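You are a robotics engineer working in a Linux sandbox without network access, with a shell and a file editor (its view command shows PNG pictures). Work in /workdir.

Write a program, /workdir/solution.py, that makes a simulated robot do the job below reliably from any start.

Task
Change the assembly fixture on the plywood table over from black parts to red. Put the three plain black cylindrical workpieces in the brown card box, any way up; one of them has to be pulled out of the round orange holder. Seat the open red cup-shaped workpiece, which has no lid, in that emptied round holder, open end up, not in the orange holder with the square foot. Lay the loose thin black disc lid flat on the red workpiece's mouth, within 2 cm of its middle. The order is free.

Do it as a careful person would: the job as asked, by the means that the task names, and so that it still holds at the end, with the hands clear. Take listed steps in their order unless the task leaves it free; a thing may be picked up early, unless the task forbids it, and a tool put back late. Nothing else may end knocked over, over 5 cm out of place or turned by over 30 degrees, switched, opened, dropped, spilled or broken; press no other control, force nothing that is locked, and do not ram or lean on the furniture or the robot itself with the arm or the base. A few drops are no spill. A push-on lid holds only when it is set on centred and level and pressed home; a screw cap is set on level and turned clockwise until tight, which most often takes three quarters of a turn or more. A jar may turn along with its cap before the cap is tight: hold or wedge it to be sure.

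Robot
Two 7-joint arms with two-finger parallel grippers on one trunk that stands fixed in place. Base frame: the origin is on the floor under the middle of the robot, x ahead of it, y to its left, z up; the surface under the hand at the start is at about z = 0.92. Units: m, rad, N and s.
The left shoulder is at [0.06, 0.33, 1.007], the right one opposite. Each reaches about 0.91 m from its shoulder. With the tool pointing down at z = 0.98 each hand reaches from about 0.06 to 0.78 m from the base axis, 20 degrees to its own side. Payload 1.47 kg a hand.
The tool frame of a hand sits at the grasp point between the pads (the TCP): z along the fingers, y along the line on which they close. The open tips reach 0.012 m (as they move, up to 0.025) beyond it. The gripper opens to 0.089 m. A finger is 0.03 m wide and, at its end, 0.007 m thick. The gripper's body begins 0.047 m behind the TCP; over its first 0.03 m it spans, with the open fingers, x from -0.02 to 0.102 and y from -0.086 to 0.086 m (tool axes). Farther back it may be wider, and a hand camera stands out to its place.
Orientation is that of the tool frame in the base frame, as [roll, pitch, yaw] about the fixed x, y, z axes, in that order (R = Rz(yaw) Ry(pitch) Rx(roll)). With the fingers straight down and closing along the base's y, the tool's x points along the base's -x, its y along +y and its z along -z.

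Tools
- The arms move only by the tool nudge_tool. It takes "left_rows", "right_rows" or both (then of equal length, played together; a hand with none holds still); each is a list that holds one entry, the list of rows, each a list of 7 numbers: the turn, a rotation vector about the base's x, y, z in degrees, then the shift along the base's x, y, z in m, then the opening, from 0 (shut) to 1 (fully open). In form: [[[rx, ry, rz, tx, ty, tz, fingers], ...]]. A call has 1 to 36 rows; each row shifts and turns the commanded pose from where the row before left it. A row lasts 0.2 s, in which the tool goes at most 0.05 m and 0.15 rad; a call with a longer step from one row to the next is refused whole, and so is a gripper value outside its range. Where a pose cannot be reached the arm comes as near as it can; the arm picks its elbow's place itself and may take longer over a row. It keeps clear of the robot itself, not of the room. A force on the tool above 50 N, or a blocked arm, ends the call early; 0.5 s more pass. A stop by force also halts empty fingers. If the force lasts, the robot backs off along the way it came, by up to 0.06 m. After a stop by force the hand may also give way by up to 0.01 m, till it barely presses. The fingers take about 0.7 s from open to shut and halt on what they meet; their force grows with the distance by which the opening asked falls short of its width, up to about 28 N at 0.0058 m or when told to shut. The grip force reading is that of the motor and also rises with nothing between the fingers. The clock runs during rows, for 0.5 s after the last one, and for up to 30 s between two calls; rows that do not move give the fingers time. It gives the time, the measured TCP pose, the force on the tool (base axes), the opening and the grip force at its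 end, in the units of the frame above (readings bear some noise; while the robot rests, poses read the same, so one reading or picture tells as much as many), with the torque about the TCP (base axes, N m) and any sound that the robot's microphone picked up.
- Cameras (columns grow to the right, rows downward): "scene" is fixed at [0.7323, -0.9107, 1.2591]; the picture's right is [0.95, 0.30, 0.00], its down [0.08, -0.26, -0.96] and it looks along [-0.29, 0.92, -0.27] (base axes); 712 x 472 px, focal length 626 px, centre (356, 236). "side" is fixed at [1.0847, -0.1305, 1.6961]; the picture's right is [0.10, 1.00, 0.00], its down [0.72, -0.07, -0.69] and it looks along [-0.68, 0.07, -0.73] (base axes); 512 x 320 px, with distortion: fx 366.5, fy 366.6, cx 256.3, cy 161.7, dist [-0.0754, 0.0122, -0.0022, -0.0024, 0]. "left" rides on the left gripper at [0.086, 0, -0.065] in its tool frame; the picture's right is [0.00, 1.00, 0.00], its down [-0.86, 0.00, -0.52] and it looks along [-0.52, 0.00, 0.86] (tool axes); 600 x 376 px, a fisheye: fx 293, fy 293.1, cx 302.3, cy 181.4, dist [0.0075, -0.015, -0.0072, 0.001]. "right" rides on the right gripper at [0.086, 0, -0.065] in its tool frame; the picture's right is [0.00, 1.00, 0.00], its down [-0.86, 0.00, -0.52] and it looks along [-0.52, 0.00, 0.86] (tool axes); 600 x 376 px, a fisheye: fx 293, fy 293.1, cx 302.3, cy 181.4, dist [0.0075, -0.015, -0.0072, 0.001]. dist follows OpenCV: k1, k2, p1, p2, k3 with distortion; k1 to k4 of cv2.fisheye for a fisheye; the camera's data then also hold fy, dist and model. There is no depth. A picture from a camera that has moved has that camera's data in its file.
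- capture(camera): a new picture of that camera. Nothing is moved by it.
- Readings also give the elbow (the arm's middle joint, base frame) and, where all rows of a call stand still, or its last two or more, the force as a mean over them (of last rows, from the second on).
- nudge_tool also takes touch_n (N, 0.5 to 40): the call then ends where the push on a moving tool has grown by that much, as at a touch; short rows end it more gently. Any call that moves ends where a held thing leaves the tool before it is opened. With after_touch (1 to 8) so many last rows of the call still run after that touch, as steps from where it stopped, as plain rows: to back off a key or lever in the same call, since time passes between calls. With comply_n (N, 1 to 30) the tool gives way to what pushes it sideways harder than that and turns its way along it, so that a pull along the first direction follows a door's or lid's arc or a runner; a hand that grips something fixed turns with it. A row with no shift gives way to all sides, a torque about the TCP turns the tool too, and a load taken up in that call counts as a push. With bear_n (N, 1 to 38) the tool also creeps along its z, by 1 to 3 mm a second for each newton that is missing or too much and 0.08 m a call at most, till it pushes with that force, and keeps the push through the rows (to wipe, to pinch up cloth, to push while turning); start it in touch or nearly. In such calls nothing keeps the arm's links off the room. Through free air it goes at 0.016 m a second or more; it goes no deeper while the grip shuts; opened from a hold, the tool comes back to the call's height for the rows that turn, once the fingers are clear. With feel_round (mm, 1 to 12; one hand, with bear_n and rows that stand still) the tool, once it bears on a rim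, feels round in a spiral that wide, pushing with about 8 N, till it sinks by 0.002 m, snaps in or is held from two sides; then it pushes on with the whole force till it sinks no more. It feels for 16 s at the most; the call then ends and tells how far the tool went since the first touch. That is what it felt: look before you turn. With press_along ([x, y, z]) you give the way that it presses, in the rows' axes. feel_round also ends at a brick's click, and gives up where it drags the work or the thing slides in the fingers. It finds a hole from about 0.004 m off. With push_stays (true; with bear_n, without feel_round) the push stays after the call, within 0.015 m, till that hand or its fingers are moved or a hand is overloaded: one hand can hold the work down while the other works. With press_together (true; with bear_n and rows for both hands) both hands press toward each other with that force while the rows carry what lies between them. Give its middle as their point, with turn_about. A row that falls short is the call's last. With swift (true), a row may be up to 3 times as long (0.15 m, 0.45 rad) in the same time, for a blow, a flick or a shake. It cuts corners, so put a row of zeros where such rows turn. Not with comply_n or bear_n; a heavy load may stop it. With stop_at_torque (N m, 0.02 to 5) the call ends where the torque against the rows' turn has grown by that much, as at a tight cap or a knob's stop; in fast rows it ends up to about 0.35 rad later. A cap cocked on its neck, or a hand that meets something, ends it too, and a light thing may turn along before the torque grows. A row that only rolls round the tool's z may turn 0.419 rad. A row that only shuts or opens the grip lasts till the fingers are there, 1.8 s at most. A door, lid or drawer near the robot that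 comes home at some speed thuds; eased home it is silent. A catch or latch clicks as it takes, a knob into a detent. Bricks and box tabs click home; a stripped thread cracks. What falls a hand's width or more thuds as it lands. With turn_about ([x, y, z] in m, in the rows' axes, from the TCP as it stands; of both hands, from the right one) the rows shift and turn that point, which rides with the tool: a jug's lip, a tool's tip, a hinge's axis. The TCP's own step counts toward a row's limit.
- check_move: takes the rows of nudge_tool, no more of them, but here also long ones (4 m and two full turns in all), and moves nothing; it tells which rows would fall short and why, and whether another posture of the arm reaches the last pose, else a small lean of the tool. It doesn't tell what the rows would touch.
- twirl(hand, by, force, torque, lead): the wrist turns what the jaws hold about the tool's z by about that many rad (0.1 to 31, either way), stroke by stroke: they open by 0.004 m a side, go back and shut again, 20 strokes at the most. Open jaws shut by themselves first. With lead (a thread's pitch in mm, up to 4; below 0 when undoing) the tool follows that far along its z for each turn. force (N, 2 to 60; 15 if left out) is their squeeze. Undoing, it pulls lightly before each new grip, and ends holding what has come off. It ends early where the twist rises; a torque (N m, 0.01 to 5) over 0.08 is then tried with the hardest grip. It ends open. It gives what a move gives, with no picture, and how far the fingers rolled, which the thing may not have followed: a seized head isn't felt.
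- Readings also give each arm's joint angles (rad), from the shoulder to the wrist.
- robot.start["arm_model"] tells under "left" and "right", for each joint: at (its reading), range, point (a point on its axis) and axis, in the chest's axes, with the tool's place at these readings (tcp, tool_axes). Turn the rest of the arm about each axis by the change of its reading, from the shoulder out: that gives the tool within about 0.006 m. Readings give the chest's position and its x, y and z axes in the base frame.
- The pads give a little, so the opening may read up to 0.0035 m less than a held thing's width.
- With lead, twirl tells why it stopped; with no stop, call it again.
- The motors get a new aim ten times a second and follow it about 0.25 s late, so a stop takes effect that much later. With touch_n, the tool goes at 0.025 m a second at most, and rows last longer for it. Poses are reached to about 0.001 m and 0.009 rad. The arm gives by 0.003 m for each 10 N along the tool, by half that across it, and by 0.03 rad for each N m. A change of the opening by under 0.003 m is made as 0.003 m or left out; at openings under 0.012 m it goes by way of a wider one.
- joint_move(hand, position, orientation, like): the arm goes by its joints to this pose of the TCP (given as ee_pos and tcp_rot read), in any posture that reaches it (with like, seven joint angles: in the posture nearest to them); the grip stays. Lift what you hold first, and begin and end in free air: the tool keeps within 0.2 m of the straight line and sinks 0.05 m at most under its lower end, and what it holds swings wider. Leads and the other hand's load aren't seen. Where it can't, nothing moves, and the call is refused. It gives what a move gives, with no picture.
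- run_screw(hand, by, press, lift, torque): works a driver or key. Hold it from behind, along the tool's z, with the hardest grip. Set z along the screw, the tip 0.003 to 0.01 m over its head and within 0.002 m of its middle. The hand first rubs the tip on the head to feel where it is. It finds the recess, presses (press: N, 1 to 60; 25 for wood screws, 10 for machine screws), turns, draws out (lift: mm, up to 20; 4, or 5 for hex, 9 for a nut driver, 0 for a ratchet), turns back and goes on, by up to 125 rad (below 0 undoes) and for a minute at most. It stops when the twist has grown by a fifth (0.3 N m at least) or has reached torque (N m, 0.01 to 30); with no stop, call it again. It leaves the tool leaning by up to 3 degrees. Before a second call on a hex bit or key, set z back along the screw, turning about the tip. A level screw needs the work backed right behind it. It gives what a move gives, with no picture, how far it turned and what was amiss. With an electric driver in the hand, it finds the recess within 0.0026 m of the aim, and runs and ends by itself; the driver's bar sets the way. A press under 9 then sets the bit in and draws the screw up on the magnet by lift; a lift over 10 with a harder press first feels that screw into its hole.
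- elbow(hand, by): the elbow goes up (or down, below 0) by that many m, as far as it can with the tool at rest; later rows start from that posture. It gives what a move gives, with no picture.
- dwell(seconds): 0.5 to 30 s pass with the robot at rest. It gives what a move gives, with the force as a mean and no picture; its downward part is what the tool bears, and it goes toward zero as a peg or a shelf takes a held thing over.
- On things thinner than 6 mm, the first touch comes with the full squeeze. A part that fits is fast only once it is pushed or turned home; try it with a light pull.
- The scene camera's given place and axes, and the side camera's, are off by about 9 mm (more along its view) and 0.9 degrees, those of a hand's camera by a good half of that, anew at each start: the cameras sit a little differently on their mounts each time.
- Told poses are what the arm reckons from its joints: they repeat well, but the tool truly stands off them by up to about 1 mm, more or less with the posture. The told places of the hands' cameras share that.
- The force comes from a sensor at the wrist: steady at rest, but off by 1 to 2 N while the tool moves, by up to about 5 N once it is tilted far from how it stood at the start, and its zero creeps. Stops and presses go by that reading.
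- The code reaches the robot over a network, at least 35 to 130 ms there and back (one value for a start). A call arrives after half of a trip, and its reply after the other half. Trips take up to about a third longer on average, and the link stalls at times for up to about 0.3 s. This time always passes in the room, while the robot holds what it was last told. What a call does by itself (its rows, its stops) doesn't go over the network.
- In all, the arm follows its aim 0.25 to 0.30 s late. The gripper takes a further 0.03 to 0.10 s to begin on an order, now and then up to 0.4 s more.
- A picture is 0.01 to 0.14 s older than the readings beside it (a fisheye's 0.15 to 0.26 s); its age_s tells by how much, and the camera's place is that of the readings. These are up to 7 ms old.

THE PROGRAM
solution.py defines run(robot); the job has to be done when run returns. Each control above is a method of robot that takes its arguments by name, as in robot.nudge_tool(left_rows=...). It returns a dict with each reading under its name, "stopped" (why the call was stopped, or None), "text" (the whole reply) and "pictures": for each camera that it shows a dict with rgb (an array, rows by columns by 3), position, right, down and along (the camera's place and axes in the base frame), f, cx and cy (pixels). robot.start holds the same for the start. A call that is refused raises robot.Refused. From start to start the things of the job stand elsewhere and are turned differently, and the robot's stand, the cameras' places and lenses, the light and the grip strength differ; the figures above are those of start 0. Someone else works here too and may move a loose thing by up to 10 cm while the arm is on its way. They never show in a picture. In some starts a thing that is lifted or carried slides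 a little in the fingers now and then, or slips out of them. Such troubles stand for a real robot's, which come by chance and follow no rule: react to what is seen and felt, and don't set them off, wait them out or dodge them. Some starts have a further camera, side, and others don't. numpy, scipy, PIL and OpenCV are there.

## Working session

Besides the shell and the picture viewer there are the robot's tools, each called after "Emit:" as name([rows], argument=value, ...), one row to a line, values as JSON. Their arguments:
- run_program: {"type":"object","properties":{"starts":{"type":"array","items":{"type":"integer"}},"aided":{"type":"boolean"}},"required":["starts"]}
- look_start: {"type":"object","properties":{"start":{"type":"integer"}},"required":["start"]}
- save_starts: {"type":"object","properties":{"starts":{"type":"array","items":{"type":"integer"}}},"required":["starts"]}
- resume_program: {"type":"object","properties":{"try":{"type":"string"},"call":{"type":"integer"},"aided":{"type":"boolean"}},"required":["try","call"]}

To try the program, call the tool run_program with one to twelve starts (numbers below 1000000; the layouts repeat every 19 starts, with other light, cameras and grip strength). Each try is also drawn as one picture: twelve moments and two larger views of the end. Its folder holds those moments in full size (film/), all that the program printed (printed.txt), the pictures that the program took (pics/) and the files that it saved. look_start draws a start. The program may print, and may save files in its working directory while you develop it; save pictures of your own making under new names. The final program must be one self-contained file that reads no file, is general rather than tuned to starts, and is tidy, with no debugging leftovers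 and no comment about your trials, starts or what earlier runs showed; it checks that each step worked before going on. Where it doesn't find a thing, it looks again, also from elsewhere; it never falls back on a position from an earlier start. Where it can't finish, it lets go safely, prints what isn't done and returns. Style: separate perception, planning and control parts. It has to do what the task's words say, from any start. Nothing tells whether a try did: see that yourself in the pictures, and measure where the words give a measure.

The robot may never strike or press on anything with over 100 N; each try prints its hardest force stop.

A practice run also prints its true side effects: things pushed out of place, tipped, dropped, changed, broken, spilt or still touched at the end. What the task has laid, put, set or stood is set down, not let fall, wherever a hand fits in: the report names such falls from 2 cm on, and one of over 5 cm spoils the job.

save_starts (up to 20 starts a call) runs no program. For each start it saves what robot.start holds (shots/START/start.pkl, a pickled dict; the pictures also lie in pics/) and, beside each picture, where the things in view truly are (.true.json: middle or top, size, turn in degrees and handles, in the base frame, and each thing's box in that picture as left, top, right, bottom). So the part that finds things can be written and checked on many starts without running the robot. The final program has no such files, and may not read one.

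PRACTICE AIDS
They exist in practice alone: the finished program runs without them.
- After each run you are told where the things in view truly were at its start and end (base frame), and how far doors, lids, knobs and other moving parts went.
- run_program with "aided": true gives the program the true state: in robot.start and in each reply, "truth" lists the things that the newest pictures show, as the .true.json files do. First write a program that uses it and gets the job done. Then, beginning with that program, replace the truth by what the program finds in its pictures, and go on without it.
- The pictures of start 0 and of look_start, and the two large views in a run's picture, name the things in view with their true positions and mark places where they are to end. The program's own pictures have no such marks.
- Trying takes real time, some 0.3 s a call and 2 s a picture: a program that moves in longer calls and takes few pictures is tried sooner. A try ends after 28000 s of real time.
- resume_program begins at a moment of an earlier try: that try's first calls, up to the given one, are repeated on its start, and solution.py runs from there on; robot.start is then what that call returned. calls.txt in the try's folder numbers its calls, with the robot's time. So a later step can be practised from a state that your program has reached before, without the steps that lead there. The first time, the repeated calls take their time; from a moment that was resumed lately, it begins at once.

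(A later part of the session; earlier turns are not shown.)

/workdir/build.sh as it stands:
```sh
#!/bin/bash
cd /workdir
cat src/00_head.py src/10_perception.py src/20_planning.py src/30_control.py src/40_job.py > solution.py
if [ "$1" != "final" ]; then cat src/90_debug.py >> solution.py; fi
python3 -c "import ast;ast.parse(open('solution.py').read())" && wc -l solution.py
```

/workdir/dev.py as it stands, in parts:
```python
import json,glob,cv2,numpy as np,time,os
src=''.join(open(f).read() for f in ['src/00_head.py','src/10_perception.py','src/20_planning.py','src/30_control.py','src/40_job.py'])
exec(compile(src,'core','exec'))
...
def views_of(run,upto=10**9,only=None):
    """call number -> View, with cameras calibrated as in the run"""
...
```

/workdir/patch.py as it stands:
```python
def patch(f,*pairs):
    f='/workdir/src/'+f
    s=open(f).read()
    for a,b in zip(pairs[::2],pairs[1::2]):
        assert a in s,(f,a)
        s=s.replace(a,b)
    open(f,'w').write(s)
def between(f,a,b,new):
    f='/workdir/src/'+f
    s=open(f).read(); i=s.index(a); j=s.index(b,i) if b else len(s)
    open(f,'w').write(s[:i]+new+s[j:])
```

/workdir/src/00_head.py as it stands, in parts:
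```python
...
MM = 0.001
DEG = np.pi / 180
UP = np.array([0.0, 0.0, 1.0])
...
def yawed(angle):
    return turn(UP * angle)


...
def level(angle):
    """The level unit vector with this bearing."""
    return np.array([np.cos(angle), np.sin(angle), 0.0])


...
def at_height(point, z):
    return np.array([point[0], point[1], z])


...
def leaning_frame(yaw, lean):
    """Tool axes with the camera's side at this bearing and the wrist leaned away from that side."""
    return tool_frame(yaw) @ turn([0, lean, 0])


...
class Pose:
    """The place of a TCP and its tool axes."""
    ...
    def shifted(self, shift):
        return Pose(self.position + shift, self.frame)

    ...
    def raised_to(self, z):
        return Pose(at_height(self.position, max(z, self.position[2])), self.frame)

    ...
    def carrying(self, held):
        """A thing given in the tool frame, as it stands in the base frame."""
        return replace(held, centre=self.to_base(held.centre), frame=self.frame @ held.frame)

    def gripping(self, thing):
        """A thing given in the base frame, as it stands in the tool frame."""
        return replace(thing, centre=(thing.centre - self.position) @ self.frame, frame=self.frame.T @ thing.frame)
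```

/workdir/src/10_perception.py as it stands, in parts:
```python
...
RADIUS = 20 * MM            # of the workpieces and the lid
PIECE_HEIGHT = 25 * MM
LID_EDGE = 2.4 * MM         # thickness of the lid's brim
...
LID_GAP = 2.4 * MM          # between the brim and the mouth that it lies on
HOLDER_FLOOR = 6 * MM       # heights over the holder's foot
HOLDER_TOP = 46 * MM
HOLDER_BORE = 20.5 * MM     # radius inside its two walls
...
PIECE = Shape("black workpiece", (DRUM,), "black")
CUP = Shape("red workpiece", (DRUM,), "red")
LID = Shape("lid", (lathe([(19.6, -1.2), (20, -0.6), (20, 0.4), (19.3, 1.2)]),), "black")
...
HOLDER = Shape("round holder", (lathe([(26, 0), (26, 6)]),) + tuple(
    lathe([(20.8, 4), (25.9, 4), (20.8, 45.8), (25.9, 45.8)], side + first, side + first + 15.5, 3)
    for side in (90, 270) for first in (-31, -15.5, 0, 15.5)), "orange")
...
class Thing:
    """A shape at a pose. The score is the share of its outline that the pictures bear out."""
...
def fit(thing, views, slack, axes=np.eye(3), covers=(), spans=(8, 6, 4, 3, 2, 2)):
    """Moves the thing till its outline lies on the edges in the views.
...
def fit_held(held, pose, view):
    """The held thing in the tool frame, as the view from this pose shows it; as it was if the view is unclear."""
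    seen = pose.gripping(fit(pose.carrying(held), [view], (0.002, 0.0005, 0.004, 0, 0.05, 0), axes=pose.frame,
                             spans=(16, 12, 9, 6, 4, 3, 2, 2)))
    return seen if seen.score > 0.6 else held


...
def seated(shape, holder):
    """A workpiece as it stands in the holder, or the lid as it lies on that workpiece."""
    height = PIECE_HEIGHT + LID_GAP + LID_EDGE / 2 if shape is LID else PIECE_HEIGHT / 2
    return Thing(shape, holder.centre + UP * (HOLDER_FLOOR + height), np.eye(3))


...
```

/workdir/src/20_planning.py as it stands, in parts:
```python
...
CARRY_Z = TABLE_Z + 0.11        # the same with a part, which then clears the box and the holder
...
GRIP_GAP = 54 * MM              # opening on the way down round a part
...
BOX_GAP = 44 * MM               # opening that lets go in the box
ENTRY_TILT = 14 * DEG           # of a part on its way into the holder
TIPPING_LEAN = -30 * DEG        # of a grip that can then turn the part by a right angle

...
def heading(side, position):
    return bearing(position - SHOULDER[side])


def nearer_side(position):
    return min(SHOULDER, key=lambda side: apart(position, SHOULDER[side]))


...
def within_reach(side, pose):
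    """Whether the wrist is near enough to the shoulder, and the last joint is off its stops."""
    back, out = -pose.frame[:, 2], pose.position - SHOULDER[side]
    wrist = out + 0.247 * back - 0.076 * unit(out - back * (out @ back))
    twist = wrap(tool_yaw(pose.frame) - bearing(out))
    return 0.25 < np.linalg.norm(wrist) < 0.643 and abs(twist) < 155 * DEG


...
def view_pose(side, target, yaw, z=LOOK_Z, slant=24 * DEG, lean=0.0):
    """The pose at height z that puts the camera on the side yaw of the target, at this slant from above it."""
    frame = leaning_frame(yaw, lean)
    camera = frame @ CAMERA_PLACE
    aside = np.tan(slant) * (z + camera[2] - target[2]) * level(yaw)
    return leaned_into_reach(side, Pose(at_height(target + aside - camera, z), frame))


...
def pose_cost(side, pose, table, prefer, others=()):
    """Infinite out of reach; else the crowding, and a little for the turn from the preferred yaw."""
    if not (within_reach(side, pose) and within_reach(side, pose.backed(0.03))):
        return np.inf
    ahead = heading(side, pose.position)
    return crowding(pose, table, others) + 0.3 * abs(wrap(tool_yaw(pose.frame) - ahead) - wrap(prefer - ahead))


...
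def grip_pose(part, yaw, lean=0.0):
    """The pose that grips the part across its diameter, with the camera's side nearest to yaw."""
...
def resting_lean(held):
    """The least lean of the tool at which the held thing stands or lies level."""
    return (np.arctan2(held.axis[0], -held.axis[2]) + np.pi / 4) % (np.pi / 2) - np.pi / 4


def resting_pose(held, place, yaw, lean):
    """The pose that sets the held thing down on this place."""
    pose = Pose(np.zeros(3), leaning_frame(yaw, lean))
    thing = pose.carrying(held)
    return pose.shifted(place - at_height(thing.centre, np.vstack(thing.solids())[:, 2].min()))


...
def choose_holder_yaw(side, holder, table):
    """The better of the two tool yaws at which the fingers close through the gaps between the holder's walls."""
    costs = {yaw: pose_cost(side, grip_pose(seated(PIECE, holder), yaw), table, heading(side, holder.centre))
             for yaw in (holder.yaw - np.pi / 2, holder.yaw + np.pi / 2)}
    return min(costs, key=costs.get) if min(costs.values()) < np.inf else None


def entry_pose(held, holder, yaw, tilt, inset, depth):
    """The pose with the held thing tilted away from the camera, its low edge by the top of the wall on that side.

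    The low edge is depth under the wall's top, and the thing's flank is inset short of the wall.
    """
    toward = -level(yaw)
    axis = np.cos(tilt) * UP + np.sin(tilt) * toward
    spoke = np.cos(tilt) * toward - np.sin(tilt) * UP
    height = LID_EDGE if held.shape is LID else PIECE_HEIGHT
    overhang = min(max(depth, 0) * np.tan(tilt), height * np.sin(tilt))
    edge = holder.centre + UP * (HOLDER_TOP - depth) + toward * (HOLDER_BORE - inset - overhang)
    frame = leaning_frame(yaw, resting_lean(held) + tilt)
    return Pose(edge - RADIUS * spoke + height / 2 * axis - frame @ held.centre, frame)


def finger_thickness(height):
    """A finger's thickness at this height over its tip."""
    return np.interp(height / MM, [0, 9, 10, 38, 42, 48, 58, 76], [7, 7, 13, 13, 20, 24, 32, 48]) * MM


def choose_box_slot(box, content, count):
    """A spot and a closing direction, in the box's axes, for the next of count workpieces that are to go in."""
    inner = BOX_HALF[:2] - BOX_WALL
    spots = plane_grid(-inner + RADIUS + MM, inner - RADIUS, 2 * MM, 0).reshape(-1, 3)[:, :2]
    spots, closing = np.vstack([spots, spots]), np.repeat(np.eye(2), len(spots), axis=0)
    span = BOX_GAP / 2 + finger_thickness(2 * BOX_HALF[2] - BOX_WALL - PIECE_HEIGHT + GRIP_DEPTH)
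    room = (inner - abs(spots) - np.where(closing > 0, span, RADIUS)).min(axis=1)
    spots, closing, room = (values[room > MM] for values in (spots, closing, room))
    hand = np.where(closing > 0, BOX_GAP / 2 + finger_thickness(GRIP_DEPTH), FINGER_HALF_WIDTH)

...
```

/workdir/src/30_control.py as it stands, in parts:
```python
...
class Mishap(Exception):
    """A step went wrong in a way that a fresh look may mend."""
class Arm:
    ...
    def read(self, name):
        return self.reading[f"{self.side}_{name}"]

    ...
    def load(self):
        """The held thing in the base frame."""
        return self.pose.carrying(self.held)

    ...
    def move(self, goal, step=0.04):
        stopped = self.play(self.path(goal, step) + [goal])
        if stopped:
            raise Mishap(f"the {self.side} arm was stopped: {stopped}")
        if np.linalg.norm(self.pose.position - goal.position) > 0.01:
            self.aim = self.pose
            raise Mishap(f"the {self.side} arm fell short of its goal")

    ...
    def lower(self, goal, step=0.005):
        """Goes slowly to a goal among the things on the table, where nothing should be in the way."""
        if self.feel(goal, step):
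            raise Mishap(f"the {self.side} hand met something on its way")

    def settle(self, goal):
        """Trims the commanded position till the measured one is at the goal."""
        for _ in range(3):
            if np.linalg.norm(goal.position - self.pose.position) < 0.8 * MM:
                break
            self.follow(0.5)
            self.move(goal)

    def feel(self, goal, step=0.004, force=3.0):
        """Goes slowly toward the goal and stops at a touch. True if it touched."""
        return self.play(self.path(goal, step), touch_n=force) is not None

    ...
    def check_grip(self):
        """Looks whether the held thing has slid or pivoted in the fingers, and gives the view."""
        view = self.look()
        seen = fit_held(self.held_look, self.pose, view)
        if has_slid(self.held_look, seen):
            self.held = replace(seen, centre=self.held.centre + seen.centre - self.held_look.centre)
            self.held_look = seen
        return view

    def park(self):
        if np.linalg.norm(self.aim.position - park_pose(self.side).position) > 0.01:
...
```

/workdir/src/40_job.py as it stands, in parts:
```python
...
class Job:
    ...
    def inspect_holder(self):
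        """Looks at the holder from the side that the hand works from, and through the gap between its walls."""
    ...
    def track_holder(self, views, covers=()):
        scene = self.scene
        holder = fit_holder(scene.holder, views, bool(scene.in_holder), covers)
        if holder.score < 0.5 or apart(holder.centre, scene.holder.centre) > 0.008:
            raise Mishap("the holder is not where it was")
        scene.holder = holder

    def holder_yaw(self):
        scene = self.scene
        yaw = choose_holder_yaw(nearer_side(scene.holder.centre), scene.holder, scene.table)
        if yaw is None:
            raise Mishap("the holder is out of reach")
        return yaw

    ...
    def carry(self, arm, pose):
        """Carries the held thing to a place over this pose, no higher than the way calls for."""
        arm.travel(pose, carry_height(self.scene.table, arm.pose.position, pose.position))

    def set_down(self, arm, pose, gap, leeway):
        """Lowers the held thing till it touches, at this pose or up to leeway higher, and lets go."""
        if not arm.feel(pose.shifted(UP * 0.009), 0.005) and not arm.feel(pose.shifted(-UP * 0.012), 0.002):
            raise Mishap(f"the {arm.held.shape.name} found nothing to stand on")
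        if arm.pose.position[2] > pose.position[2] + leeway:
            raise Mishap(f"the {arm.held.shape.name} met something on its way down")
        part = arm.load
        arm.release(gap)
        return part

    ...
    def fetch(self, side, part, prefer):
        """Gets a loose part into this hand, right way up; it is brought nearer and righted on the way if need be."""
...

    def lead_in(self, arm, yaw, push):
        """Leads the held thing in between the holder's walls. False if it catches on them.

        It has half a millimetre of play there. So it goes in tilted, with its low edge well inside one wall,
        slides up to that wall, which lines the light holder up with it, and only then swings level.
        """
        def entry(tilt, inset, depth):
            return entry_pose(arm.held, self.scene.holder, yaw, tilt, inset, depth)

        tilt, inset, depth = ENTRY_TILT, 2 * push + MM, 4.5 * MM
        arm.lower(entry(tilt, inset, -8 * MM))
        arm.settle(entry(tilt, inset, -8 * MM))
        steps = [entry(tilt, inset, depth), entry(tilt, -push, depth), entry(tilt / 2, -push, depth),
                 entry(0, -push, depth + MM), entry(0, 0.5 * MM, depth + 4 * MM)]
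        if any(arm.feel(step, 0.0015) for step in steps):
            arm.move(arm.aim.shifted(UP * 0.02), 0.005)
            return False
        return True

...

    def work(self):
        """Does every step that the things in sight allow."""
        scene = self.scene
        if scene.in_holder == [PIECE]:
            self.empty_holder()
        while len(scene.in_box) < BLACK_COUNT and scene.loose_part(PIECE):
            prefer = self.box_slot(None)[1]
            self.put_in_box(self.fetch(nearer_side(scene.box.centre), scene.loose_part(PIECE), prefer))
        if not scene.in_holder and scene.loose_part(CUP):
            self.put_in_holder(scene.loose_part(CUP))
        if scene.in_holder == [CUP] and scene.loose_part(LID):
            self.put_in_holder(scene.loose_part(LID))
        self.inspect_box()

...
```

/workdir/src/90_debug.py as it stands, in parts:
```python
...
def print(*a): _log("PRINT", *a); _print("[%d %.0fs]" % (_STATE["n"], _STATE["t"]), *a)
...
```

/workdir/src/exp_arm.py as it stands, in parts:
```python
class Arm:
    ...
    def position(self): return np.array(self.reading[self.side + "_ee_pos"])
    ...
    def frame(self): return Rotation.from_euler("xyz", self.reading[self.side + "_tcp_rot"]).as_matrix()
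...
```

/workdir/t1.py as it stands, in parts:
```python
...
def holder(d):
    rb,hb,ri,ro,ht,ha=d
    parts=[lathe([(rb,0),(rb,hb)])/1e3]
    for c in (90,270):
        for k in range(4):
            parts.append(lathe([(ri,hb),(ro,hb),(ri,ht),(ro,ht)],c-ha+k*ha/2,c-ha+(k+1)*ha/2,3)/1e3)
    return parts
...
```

```bash
cd /workdir && cat > t15.py <<'E'
from dev import *
import re,sys
def nums(s): return np.array(list(map(float,re.findall(r'-?\d+\.\d*',s))))
for run in sorted(glob.glob('runs/'+sys.argv[1])):
    log=open(run+'/log.txt').read().splitlines()
    for i,l in enumerate(log):
        if 'fit_holder' not in l or 'fit_held' not in log[i-1]: continue
        n=int(l.split()[0]); xyz=nums(l.split('round[')[1].split(']')[0])/1000; yaw=float(l.split('yaw')[1].split()[0])
        lid='lid' in log[i-1]; hx=nums(log[i-1].split('[')[1].split(']')[0])/1000
        v=views_of(run,only={n})[n]
        held=Thing(LID if lid else CUP,hx*[1,0,1],np.diag([1.,-1,-1]))
        s=v.tool.gripping(fit(v.tool.carrying(held),[v],(0.002,0.003,0.004,0,0.05,0),axes=v.tool.frame))
        after=[x for x in log[i+1:i+14] if 'feel' in x][:6]
        caught=any('True' in x for x in after)
        print(run[5:],n,'lid' if lid else 'cup','holder',xyz*1000,yaw,'held',s.centre*1000,'%.2f'%s.score,'toolY.x %.2f'%v.tool.frame[0,1],'CAUGHT' if caught else '')
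E
python3 t15.py '009*'
```

```text
009_start10 140 cup holder [ 695.9 -168.9  924.4] -3.2 held [ 0.17  1.1  23.04] 1.00 toolY.x 1.00 
009_start10 172 lid holder [ 696.5 -169.3  926. ] -2.3 held [-1.19  0.67 19.84] 0.90 toolY.x 1.00 CAUGHT
009_start10 182 lid holder [ 696.9 -171.4  926. ] -2.3 held [-1.18  0.82 19.99] 0.91 toolY.x 1.00 
009_start5 187 cup holder [ 695.7 -168.4  926.1] -2.9 held [-0.47  0.19 22.73] 1.00 toolY.x 1.00 
009_start5 219 lid holder [ 695.7 -167.8  925.7] -2.7 held [ 0.46 -0.03 19.58] 0.99 toolY.x 1.00 
009_start6 141 cup holder [ 696.7 -166.7  925.6] -3.5 held [ 0.44  0.52 23.23] 1.00 toolY.x 1.00 
009_start6 174 lid holder [ 697.1 -166.4  926.1] -3.1 held [ 1.21  0.27 19.51] 0.89 toolY.x 1.00 
009_start7 143 cup holder [ 696.7 -168.8  925.4] -3.1 held [-0.31  0.32 23.71] 1.00 toolY.x 1.00 
009_start7 175 lid holder [ 696.7 -168.7  924.8] -3.6 held [ 0.03  0.16 19.62] 0.86 toolY.x 1.00 
009_start8 141 cup holder [ 695.5 -167.8  925.2] -2.5 held [ 0.06  0.72 24.7 ] 1.00 toolY.x 1.00 
009_start8 173 lid holder [ 695.8 -167.4  925.7] -3.0 held [ 0.21  0.49 18.07] 1.00 toolY.x 1.00 
009_start9 144 cup holder [ 695.6 -167.7  924.7] -2.6 held [ 0.17  0.2  23.41] 1.00 toolY.x 1.00 
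009_start9 176 lid holder [ 696.  -167.4  925. ] -2.7 held [ 1.04  0.3  20.53] 0.88 toolY.x 1.00 CAUGHT
009_start9 186 lid holder [ 696.6 -169.9  925. ] -2.9 held [ 0.96  0.59 20.18] 0.88 toolY.x 1.00 CAUGHT
009_start9 196 lid holder [ 696.8 -172.7  925. ] -1.3 held [ 0.66  0.34 20.31] 0.87 toolY.x 1.00 CAUGHT
009_start9 263 lid holder [ 697.1 -176.4  925.7] 1.0 held [ 0.8   0.59 19.71] 1.00 toolY.x 1.00 
```

```bash
cd /workdir && python3 - <<'E'
exec(open('patch.py').read())
patch('10_perception.py','(0.002, 0.0005, 0.004, 0, 0.05, 0)','(0.002, 0.002, 0.004, 0, 0.05, 0)')
patch('30_control.py','''            self.held_look = seen
        return view''','''            self.held_look = seen
        # Between the fingers it counts as where it shows: the camera sees its goal with the same error.
        self.held.centre[1] = seen.centre[1]
        return view''')
patch('20_planning.py','''ENTRY_TILT = 14 * DEG           # of a part on its way into the holder
''','')
between('20_planning.py','def entry_pose(','def finger_thickness(','''def entry_pose(held, holder, yaw, tilt, inset, depth):
    """The pose with the held thing tilted away from the camera, its low edge by the top of the wall on that side.

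    The low edge is depth under the wall's top, and the thing's flank is inset short of the wall.
    """
    toward = -level(yaw)
    axis = np.cos(tilt) * UP + np.sin(tilt) * toward
    spoke = np.cos(tilt) * toward - np.sin(tilt) * UP
    height = LID_EDGE if held.shape is LID else PIECE_HEIGHT
    overhang = min(max(depth, 0) * np.tan(tilt), height * np.sin(tilt))
    edge = holder.centre + UP * (HOLDER_TOP - depth) + toward * (HOLDER_BORE - inset - overhang)
    frame = leaning_frame(yaw, resting_lean(held) + tilt)
    return Pose(edge - RADIUS * spoke + height / 2 * axis - frame @ held.centre, frame)


def entry_way(held, holder, yaw):
    """The poses that lead the held thing in between the holder's walls, from just above them.

    It has half a millimetre of play there. So it goes in tilted, with its low edge well inside one wall,
    slides up to that wall, which lines the light holder up with it, and only then swings level.
    """
    tilt, depth = (22 * DEG, 10 * MM) if held.shape is LID else (14 * DEG, 4.5 * MM)
    inset, push, inside = 4 * MM, 1.5 * MM, 8 * MM
    steps = [(tilt, inset, -inside), (tilt, inset, depth), (tilt, -push, depth), (tilt / 2, -push, depth),
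             (0, -push, min(depth + MM, inside)), (0, MM, inside)]
    return [entry_pose(held, holder, yaw, *step) for step in steps]


''')
between('40_job.py','    def lead_in(','    def work(','''    def lead_in(self, arm, aside):
        """Leads the held thing into the holder's top, this far aside of where that shows. False if it catches."""
        scene = self.scene
        middle = seated(PIECE, scene.holder).centre
        self.carry(arm, view_pose(arm.side, middle, self.holder_yaw(), CARRY_Z, slant=15 * DEG))
        self.track_holder([arm.check_grip()], [arm.load])
        first, *rest = (pose.shifted(aside * pose.frame[:, 1])
                        for pose in entry_way(arm.held, scene.holder, self.holder_yaw()))
        self.carry(arm, first)
        arm.lower(first)
        arm.settle(first)
        caught = any(arm.feel(pose, 0.0015) for pose in rest)
        if caught:
            arm.move(arm.aim.shifted(UP * 0.02), 0.005)
        return not caught

    def put_in_holder(self, part):
        """Seats the red workpiece in the holder, or lays the lid on it."""
        scene, shape = self.scene, part.shape
        arm = self.fetch(nearer_side(scene.holder.centre), part, self.holder_yaw())
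        if not any(self.lead_in(arm, aside * MM) for aside in (0, -0.7, 0.7)):
            raise Mishap(f"the {shape.name} does not go in between the holder's walls")
        floor = at_height(arm.load.centre, scene.holder.centre[2] + HOLDER_FLOOR)
        floor += UP * (PIECE_HEIGHT + LID_GAP if shape is LID else 0)
        self.set_down(arm, resting_pose(arm.held, floor, self.holder_yaw(), resting_lean(arm.held)), GRIP_GAP, 6 * MM)
        self.inspect_holder()
        if shape not in scene.in_holder:
            raise Mishap(f"the {shape.name} is not in its place")

''')
patch('40_job.py','''        if not arm.feel(pose.shifted(UP * 0.009), 0.005) and not arm.feel(pose.shifted(-UP * 0.012), 0.002):
''','''        near = pose.shifted(UP * 0.009)
        touched = arm.aim.position[2] > near.position[2] and arm.feel(near, 0.005)
        if not (touched or arm.feel(pose.shifted(-UP * 0.012), 0.002)):
''')
E
./build.sh; python3 - <<'E'
import os; os.chdir('/workdir')
from dev import *
for off in ((0,0),(0,.05),(-.05,.05)):
  H=Thing(HOLDER,np.array([0.695+off[0],-0.218+off[1],0.926]),yawed(-3*DEG))
  for yaw in (87,-93):
    for sh,z in ((CUP,0.0235),(LID,0.021)):
        held=Thing(sh,np.array([0,0,z]),np.diag([1.,-1,-1]))
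        print(off,yaw,sh.name,[within_reach('right',p) for p in entry_way(held,H,yaw*DEG)], within_reach('right',entry_way(held,H,yaw*DEG)[0].raised_to(CARRY_Z)))
E
```

```text
1514 solution.py
(0, 0) 87 red workpiece [np.True_, np.True_, np.True_, np.True_, np.True_, np.True_] True
(0, 0) 87 lid [np.True_, np.True_, np.True_, np.True_, np.True_, np.True_] True
(0, 0) -93 red workpiece [np.True_, np.True_, np.True_, np.True_, np.True_, np.True_] False
(0, 0) -93 lid [np.False_, np.True_, np.True_, np.True_, np.True_, np.True_] False
(0, 0.05) 87 red workpiece [np.True_, np.True_, np.True_, np.True_, np.True_, np.True_] True
(0, 0.05) 87 lid [np.True_, np.True_, np.True_, np.True_, np.True_, np.True_] True
(0, 0.05) -93 red workpiece [np.False_, np.False_, np.False_, np.True_, np.True_, np.True_] False
(0, 0.05) -93 lid [np.False_, np.False_, np.False_, np.True_, np.True_, np.True_] False
(-0.05, 0.05) 87 red workpiece [np.True_, np.True_, np.True_, np.True_, np.True_, np.True_] True
(-0.05, 0.05) 87 lid [np.True_, np.True_, np.True_, np.True_, np.True_, np.True_] True
(-0.05, 0.05) -93 red workpiece [np.True_, np.True_, np.True_, np.True_, np.True_, np.True_] True
(-0.05, 0.05) -93 lid [np.True_, np.True_, np.True_, np.True_, np.True_, np.True_] True
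```

```bash
cd /workdir && python3 - <<'E'
exec(open('patch.py').read())
patch('20_planning.py','''    costs = {yaw: pose_cost(side, grip_pose(seated(PIECE, holder), yaw), table, heading(side, holder.centre))
             for yaw in (holder.yaw - np.pi / 2, holder.yaw + np.pi / 2)}
''','''    piece, ahead = seated(PIECE, holder), heading(side, holder.centre)
    costs = {yaw: pose_cost(side, grip_pose(piece, yaw), table, ahead)
             + (0 if within_reach(side, grip_pose(piece, yaw, 22 * DEG).shifted(UP * 0.05)) else 20)
             for yaw in (holder.yaw - np.pi / 2, holder.yaw + np.pi / 2)}
''')
E
./build.sh; cat > summ.py <<'E'
import sys,glob,re,pickle,numpy as np
for run in sorted(glob.glob('/workdir/runs/'+sys.argv[1]),key=lambda r:(r.split('_')[-2],int(r.split('start')[-1]))):
    log=open(run+'/log.txt').read().splitlines(); out=[]
    for i,l in enumerate(log):
        if 'fit_holder' in l and 'fit_held' in log[i-1]:
            after=[x for x in log[i+1:i+16] if 'feel' in x]
            k=[j for j,x in enumerate(after[:6]) if 'True' in x]
            out.append(('lid' if 'lid' in log[i-1] else 'cup')+('!%d'%k[0] if k else ''))
    held=[(l.split()[0],l.split('fit_held ')[1]) for l in log if 'fit_held' in l]
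    sl=[]; last=None
    for l in log:
        m=re.search(r'gap \S+ P\[[^]]*\] (\D+)\[([^]]*)\] tilt(\S+)@',l)
        if ' grip ' in l: last=None
        if m:
            v=np.array(list(map(float,m.group(2).split()))+[float(m.group(3))])
            if last is not None and abs(v-last)[[0,2,3]].max()>0.5: sl.append('%s:%s%s'%(l.split()[0],m.group(1),(v-last).round(1)))
            last=v
    snd=[l.split()[0]+':'+l.split('SOUND')[1][:30] for l in log if 'SOUND' in l]
    print(run.split('/')[-1],' '.join(out),'SLID' if sl else '',*sl,*snd)
E
python3 summ.py '009*'
```

```text
1516 solution.py
009_start5 cup lid 
009_start6 cup lid 
009_start7 cup lid 
009_start8 cup lid 
009_start9 cup lid!4 lid!4 lid!4 lid SLID 178:lid[-0.2  0.3  1.8  0. ]
009_start10 cup lid!3 lid SLID 174:lid[-0.4  0.4 -1.6 -0.4]
```

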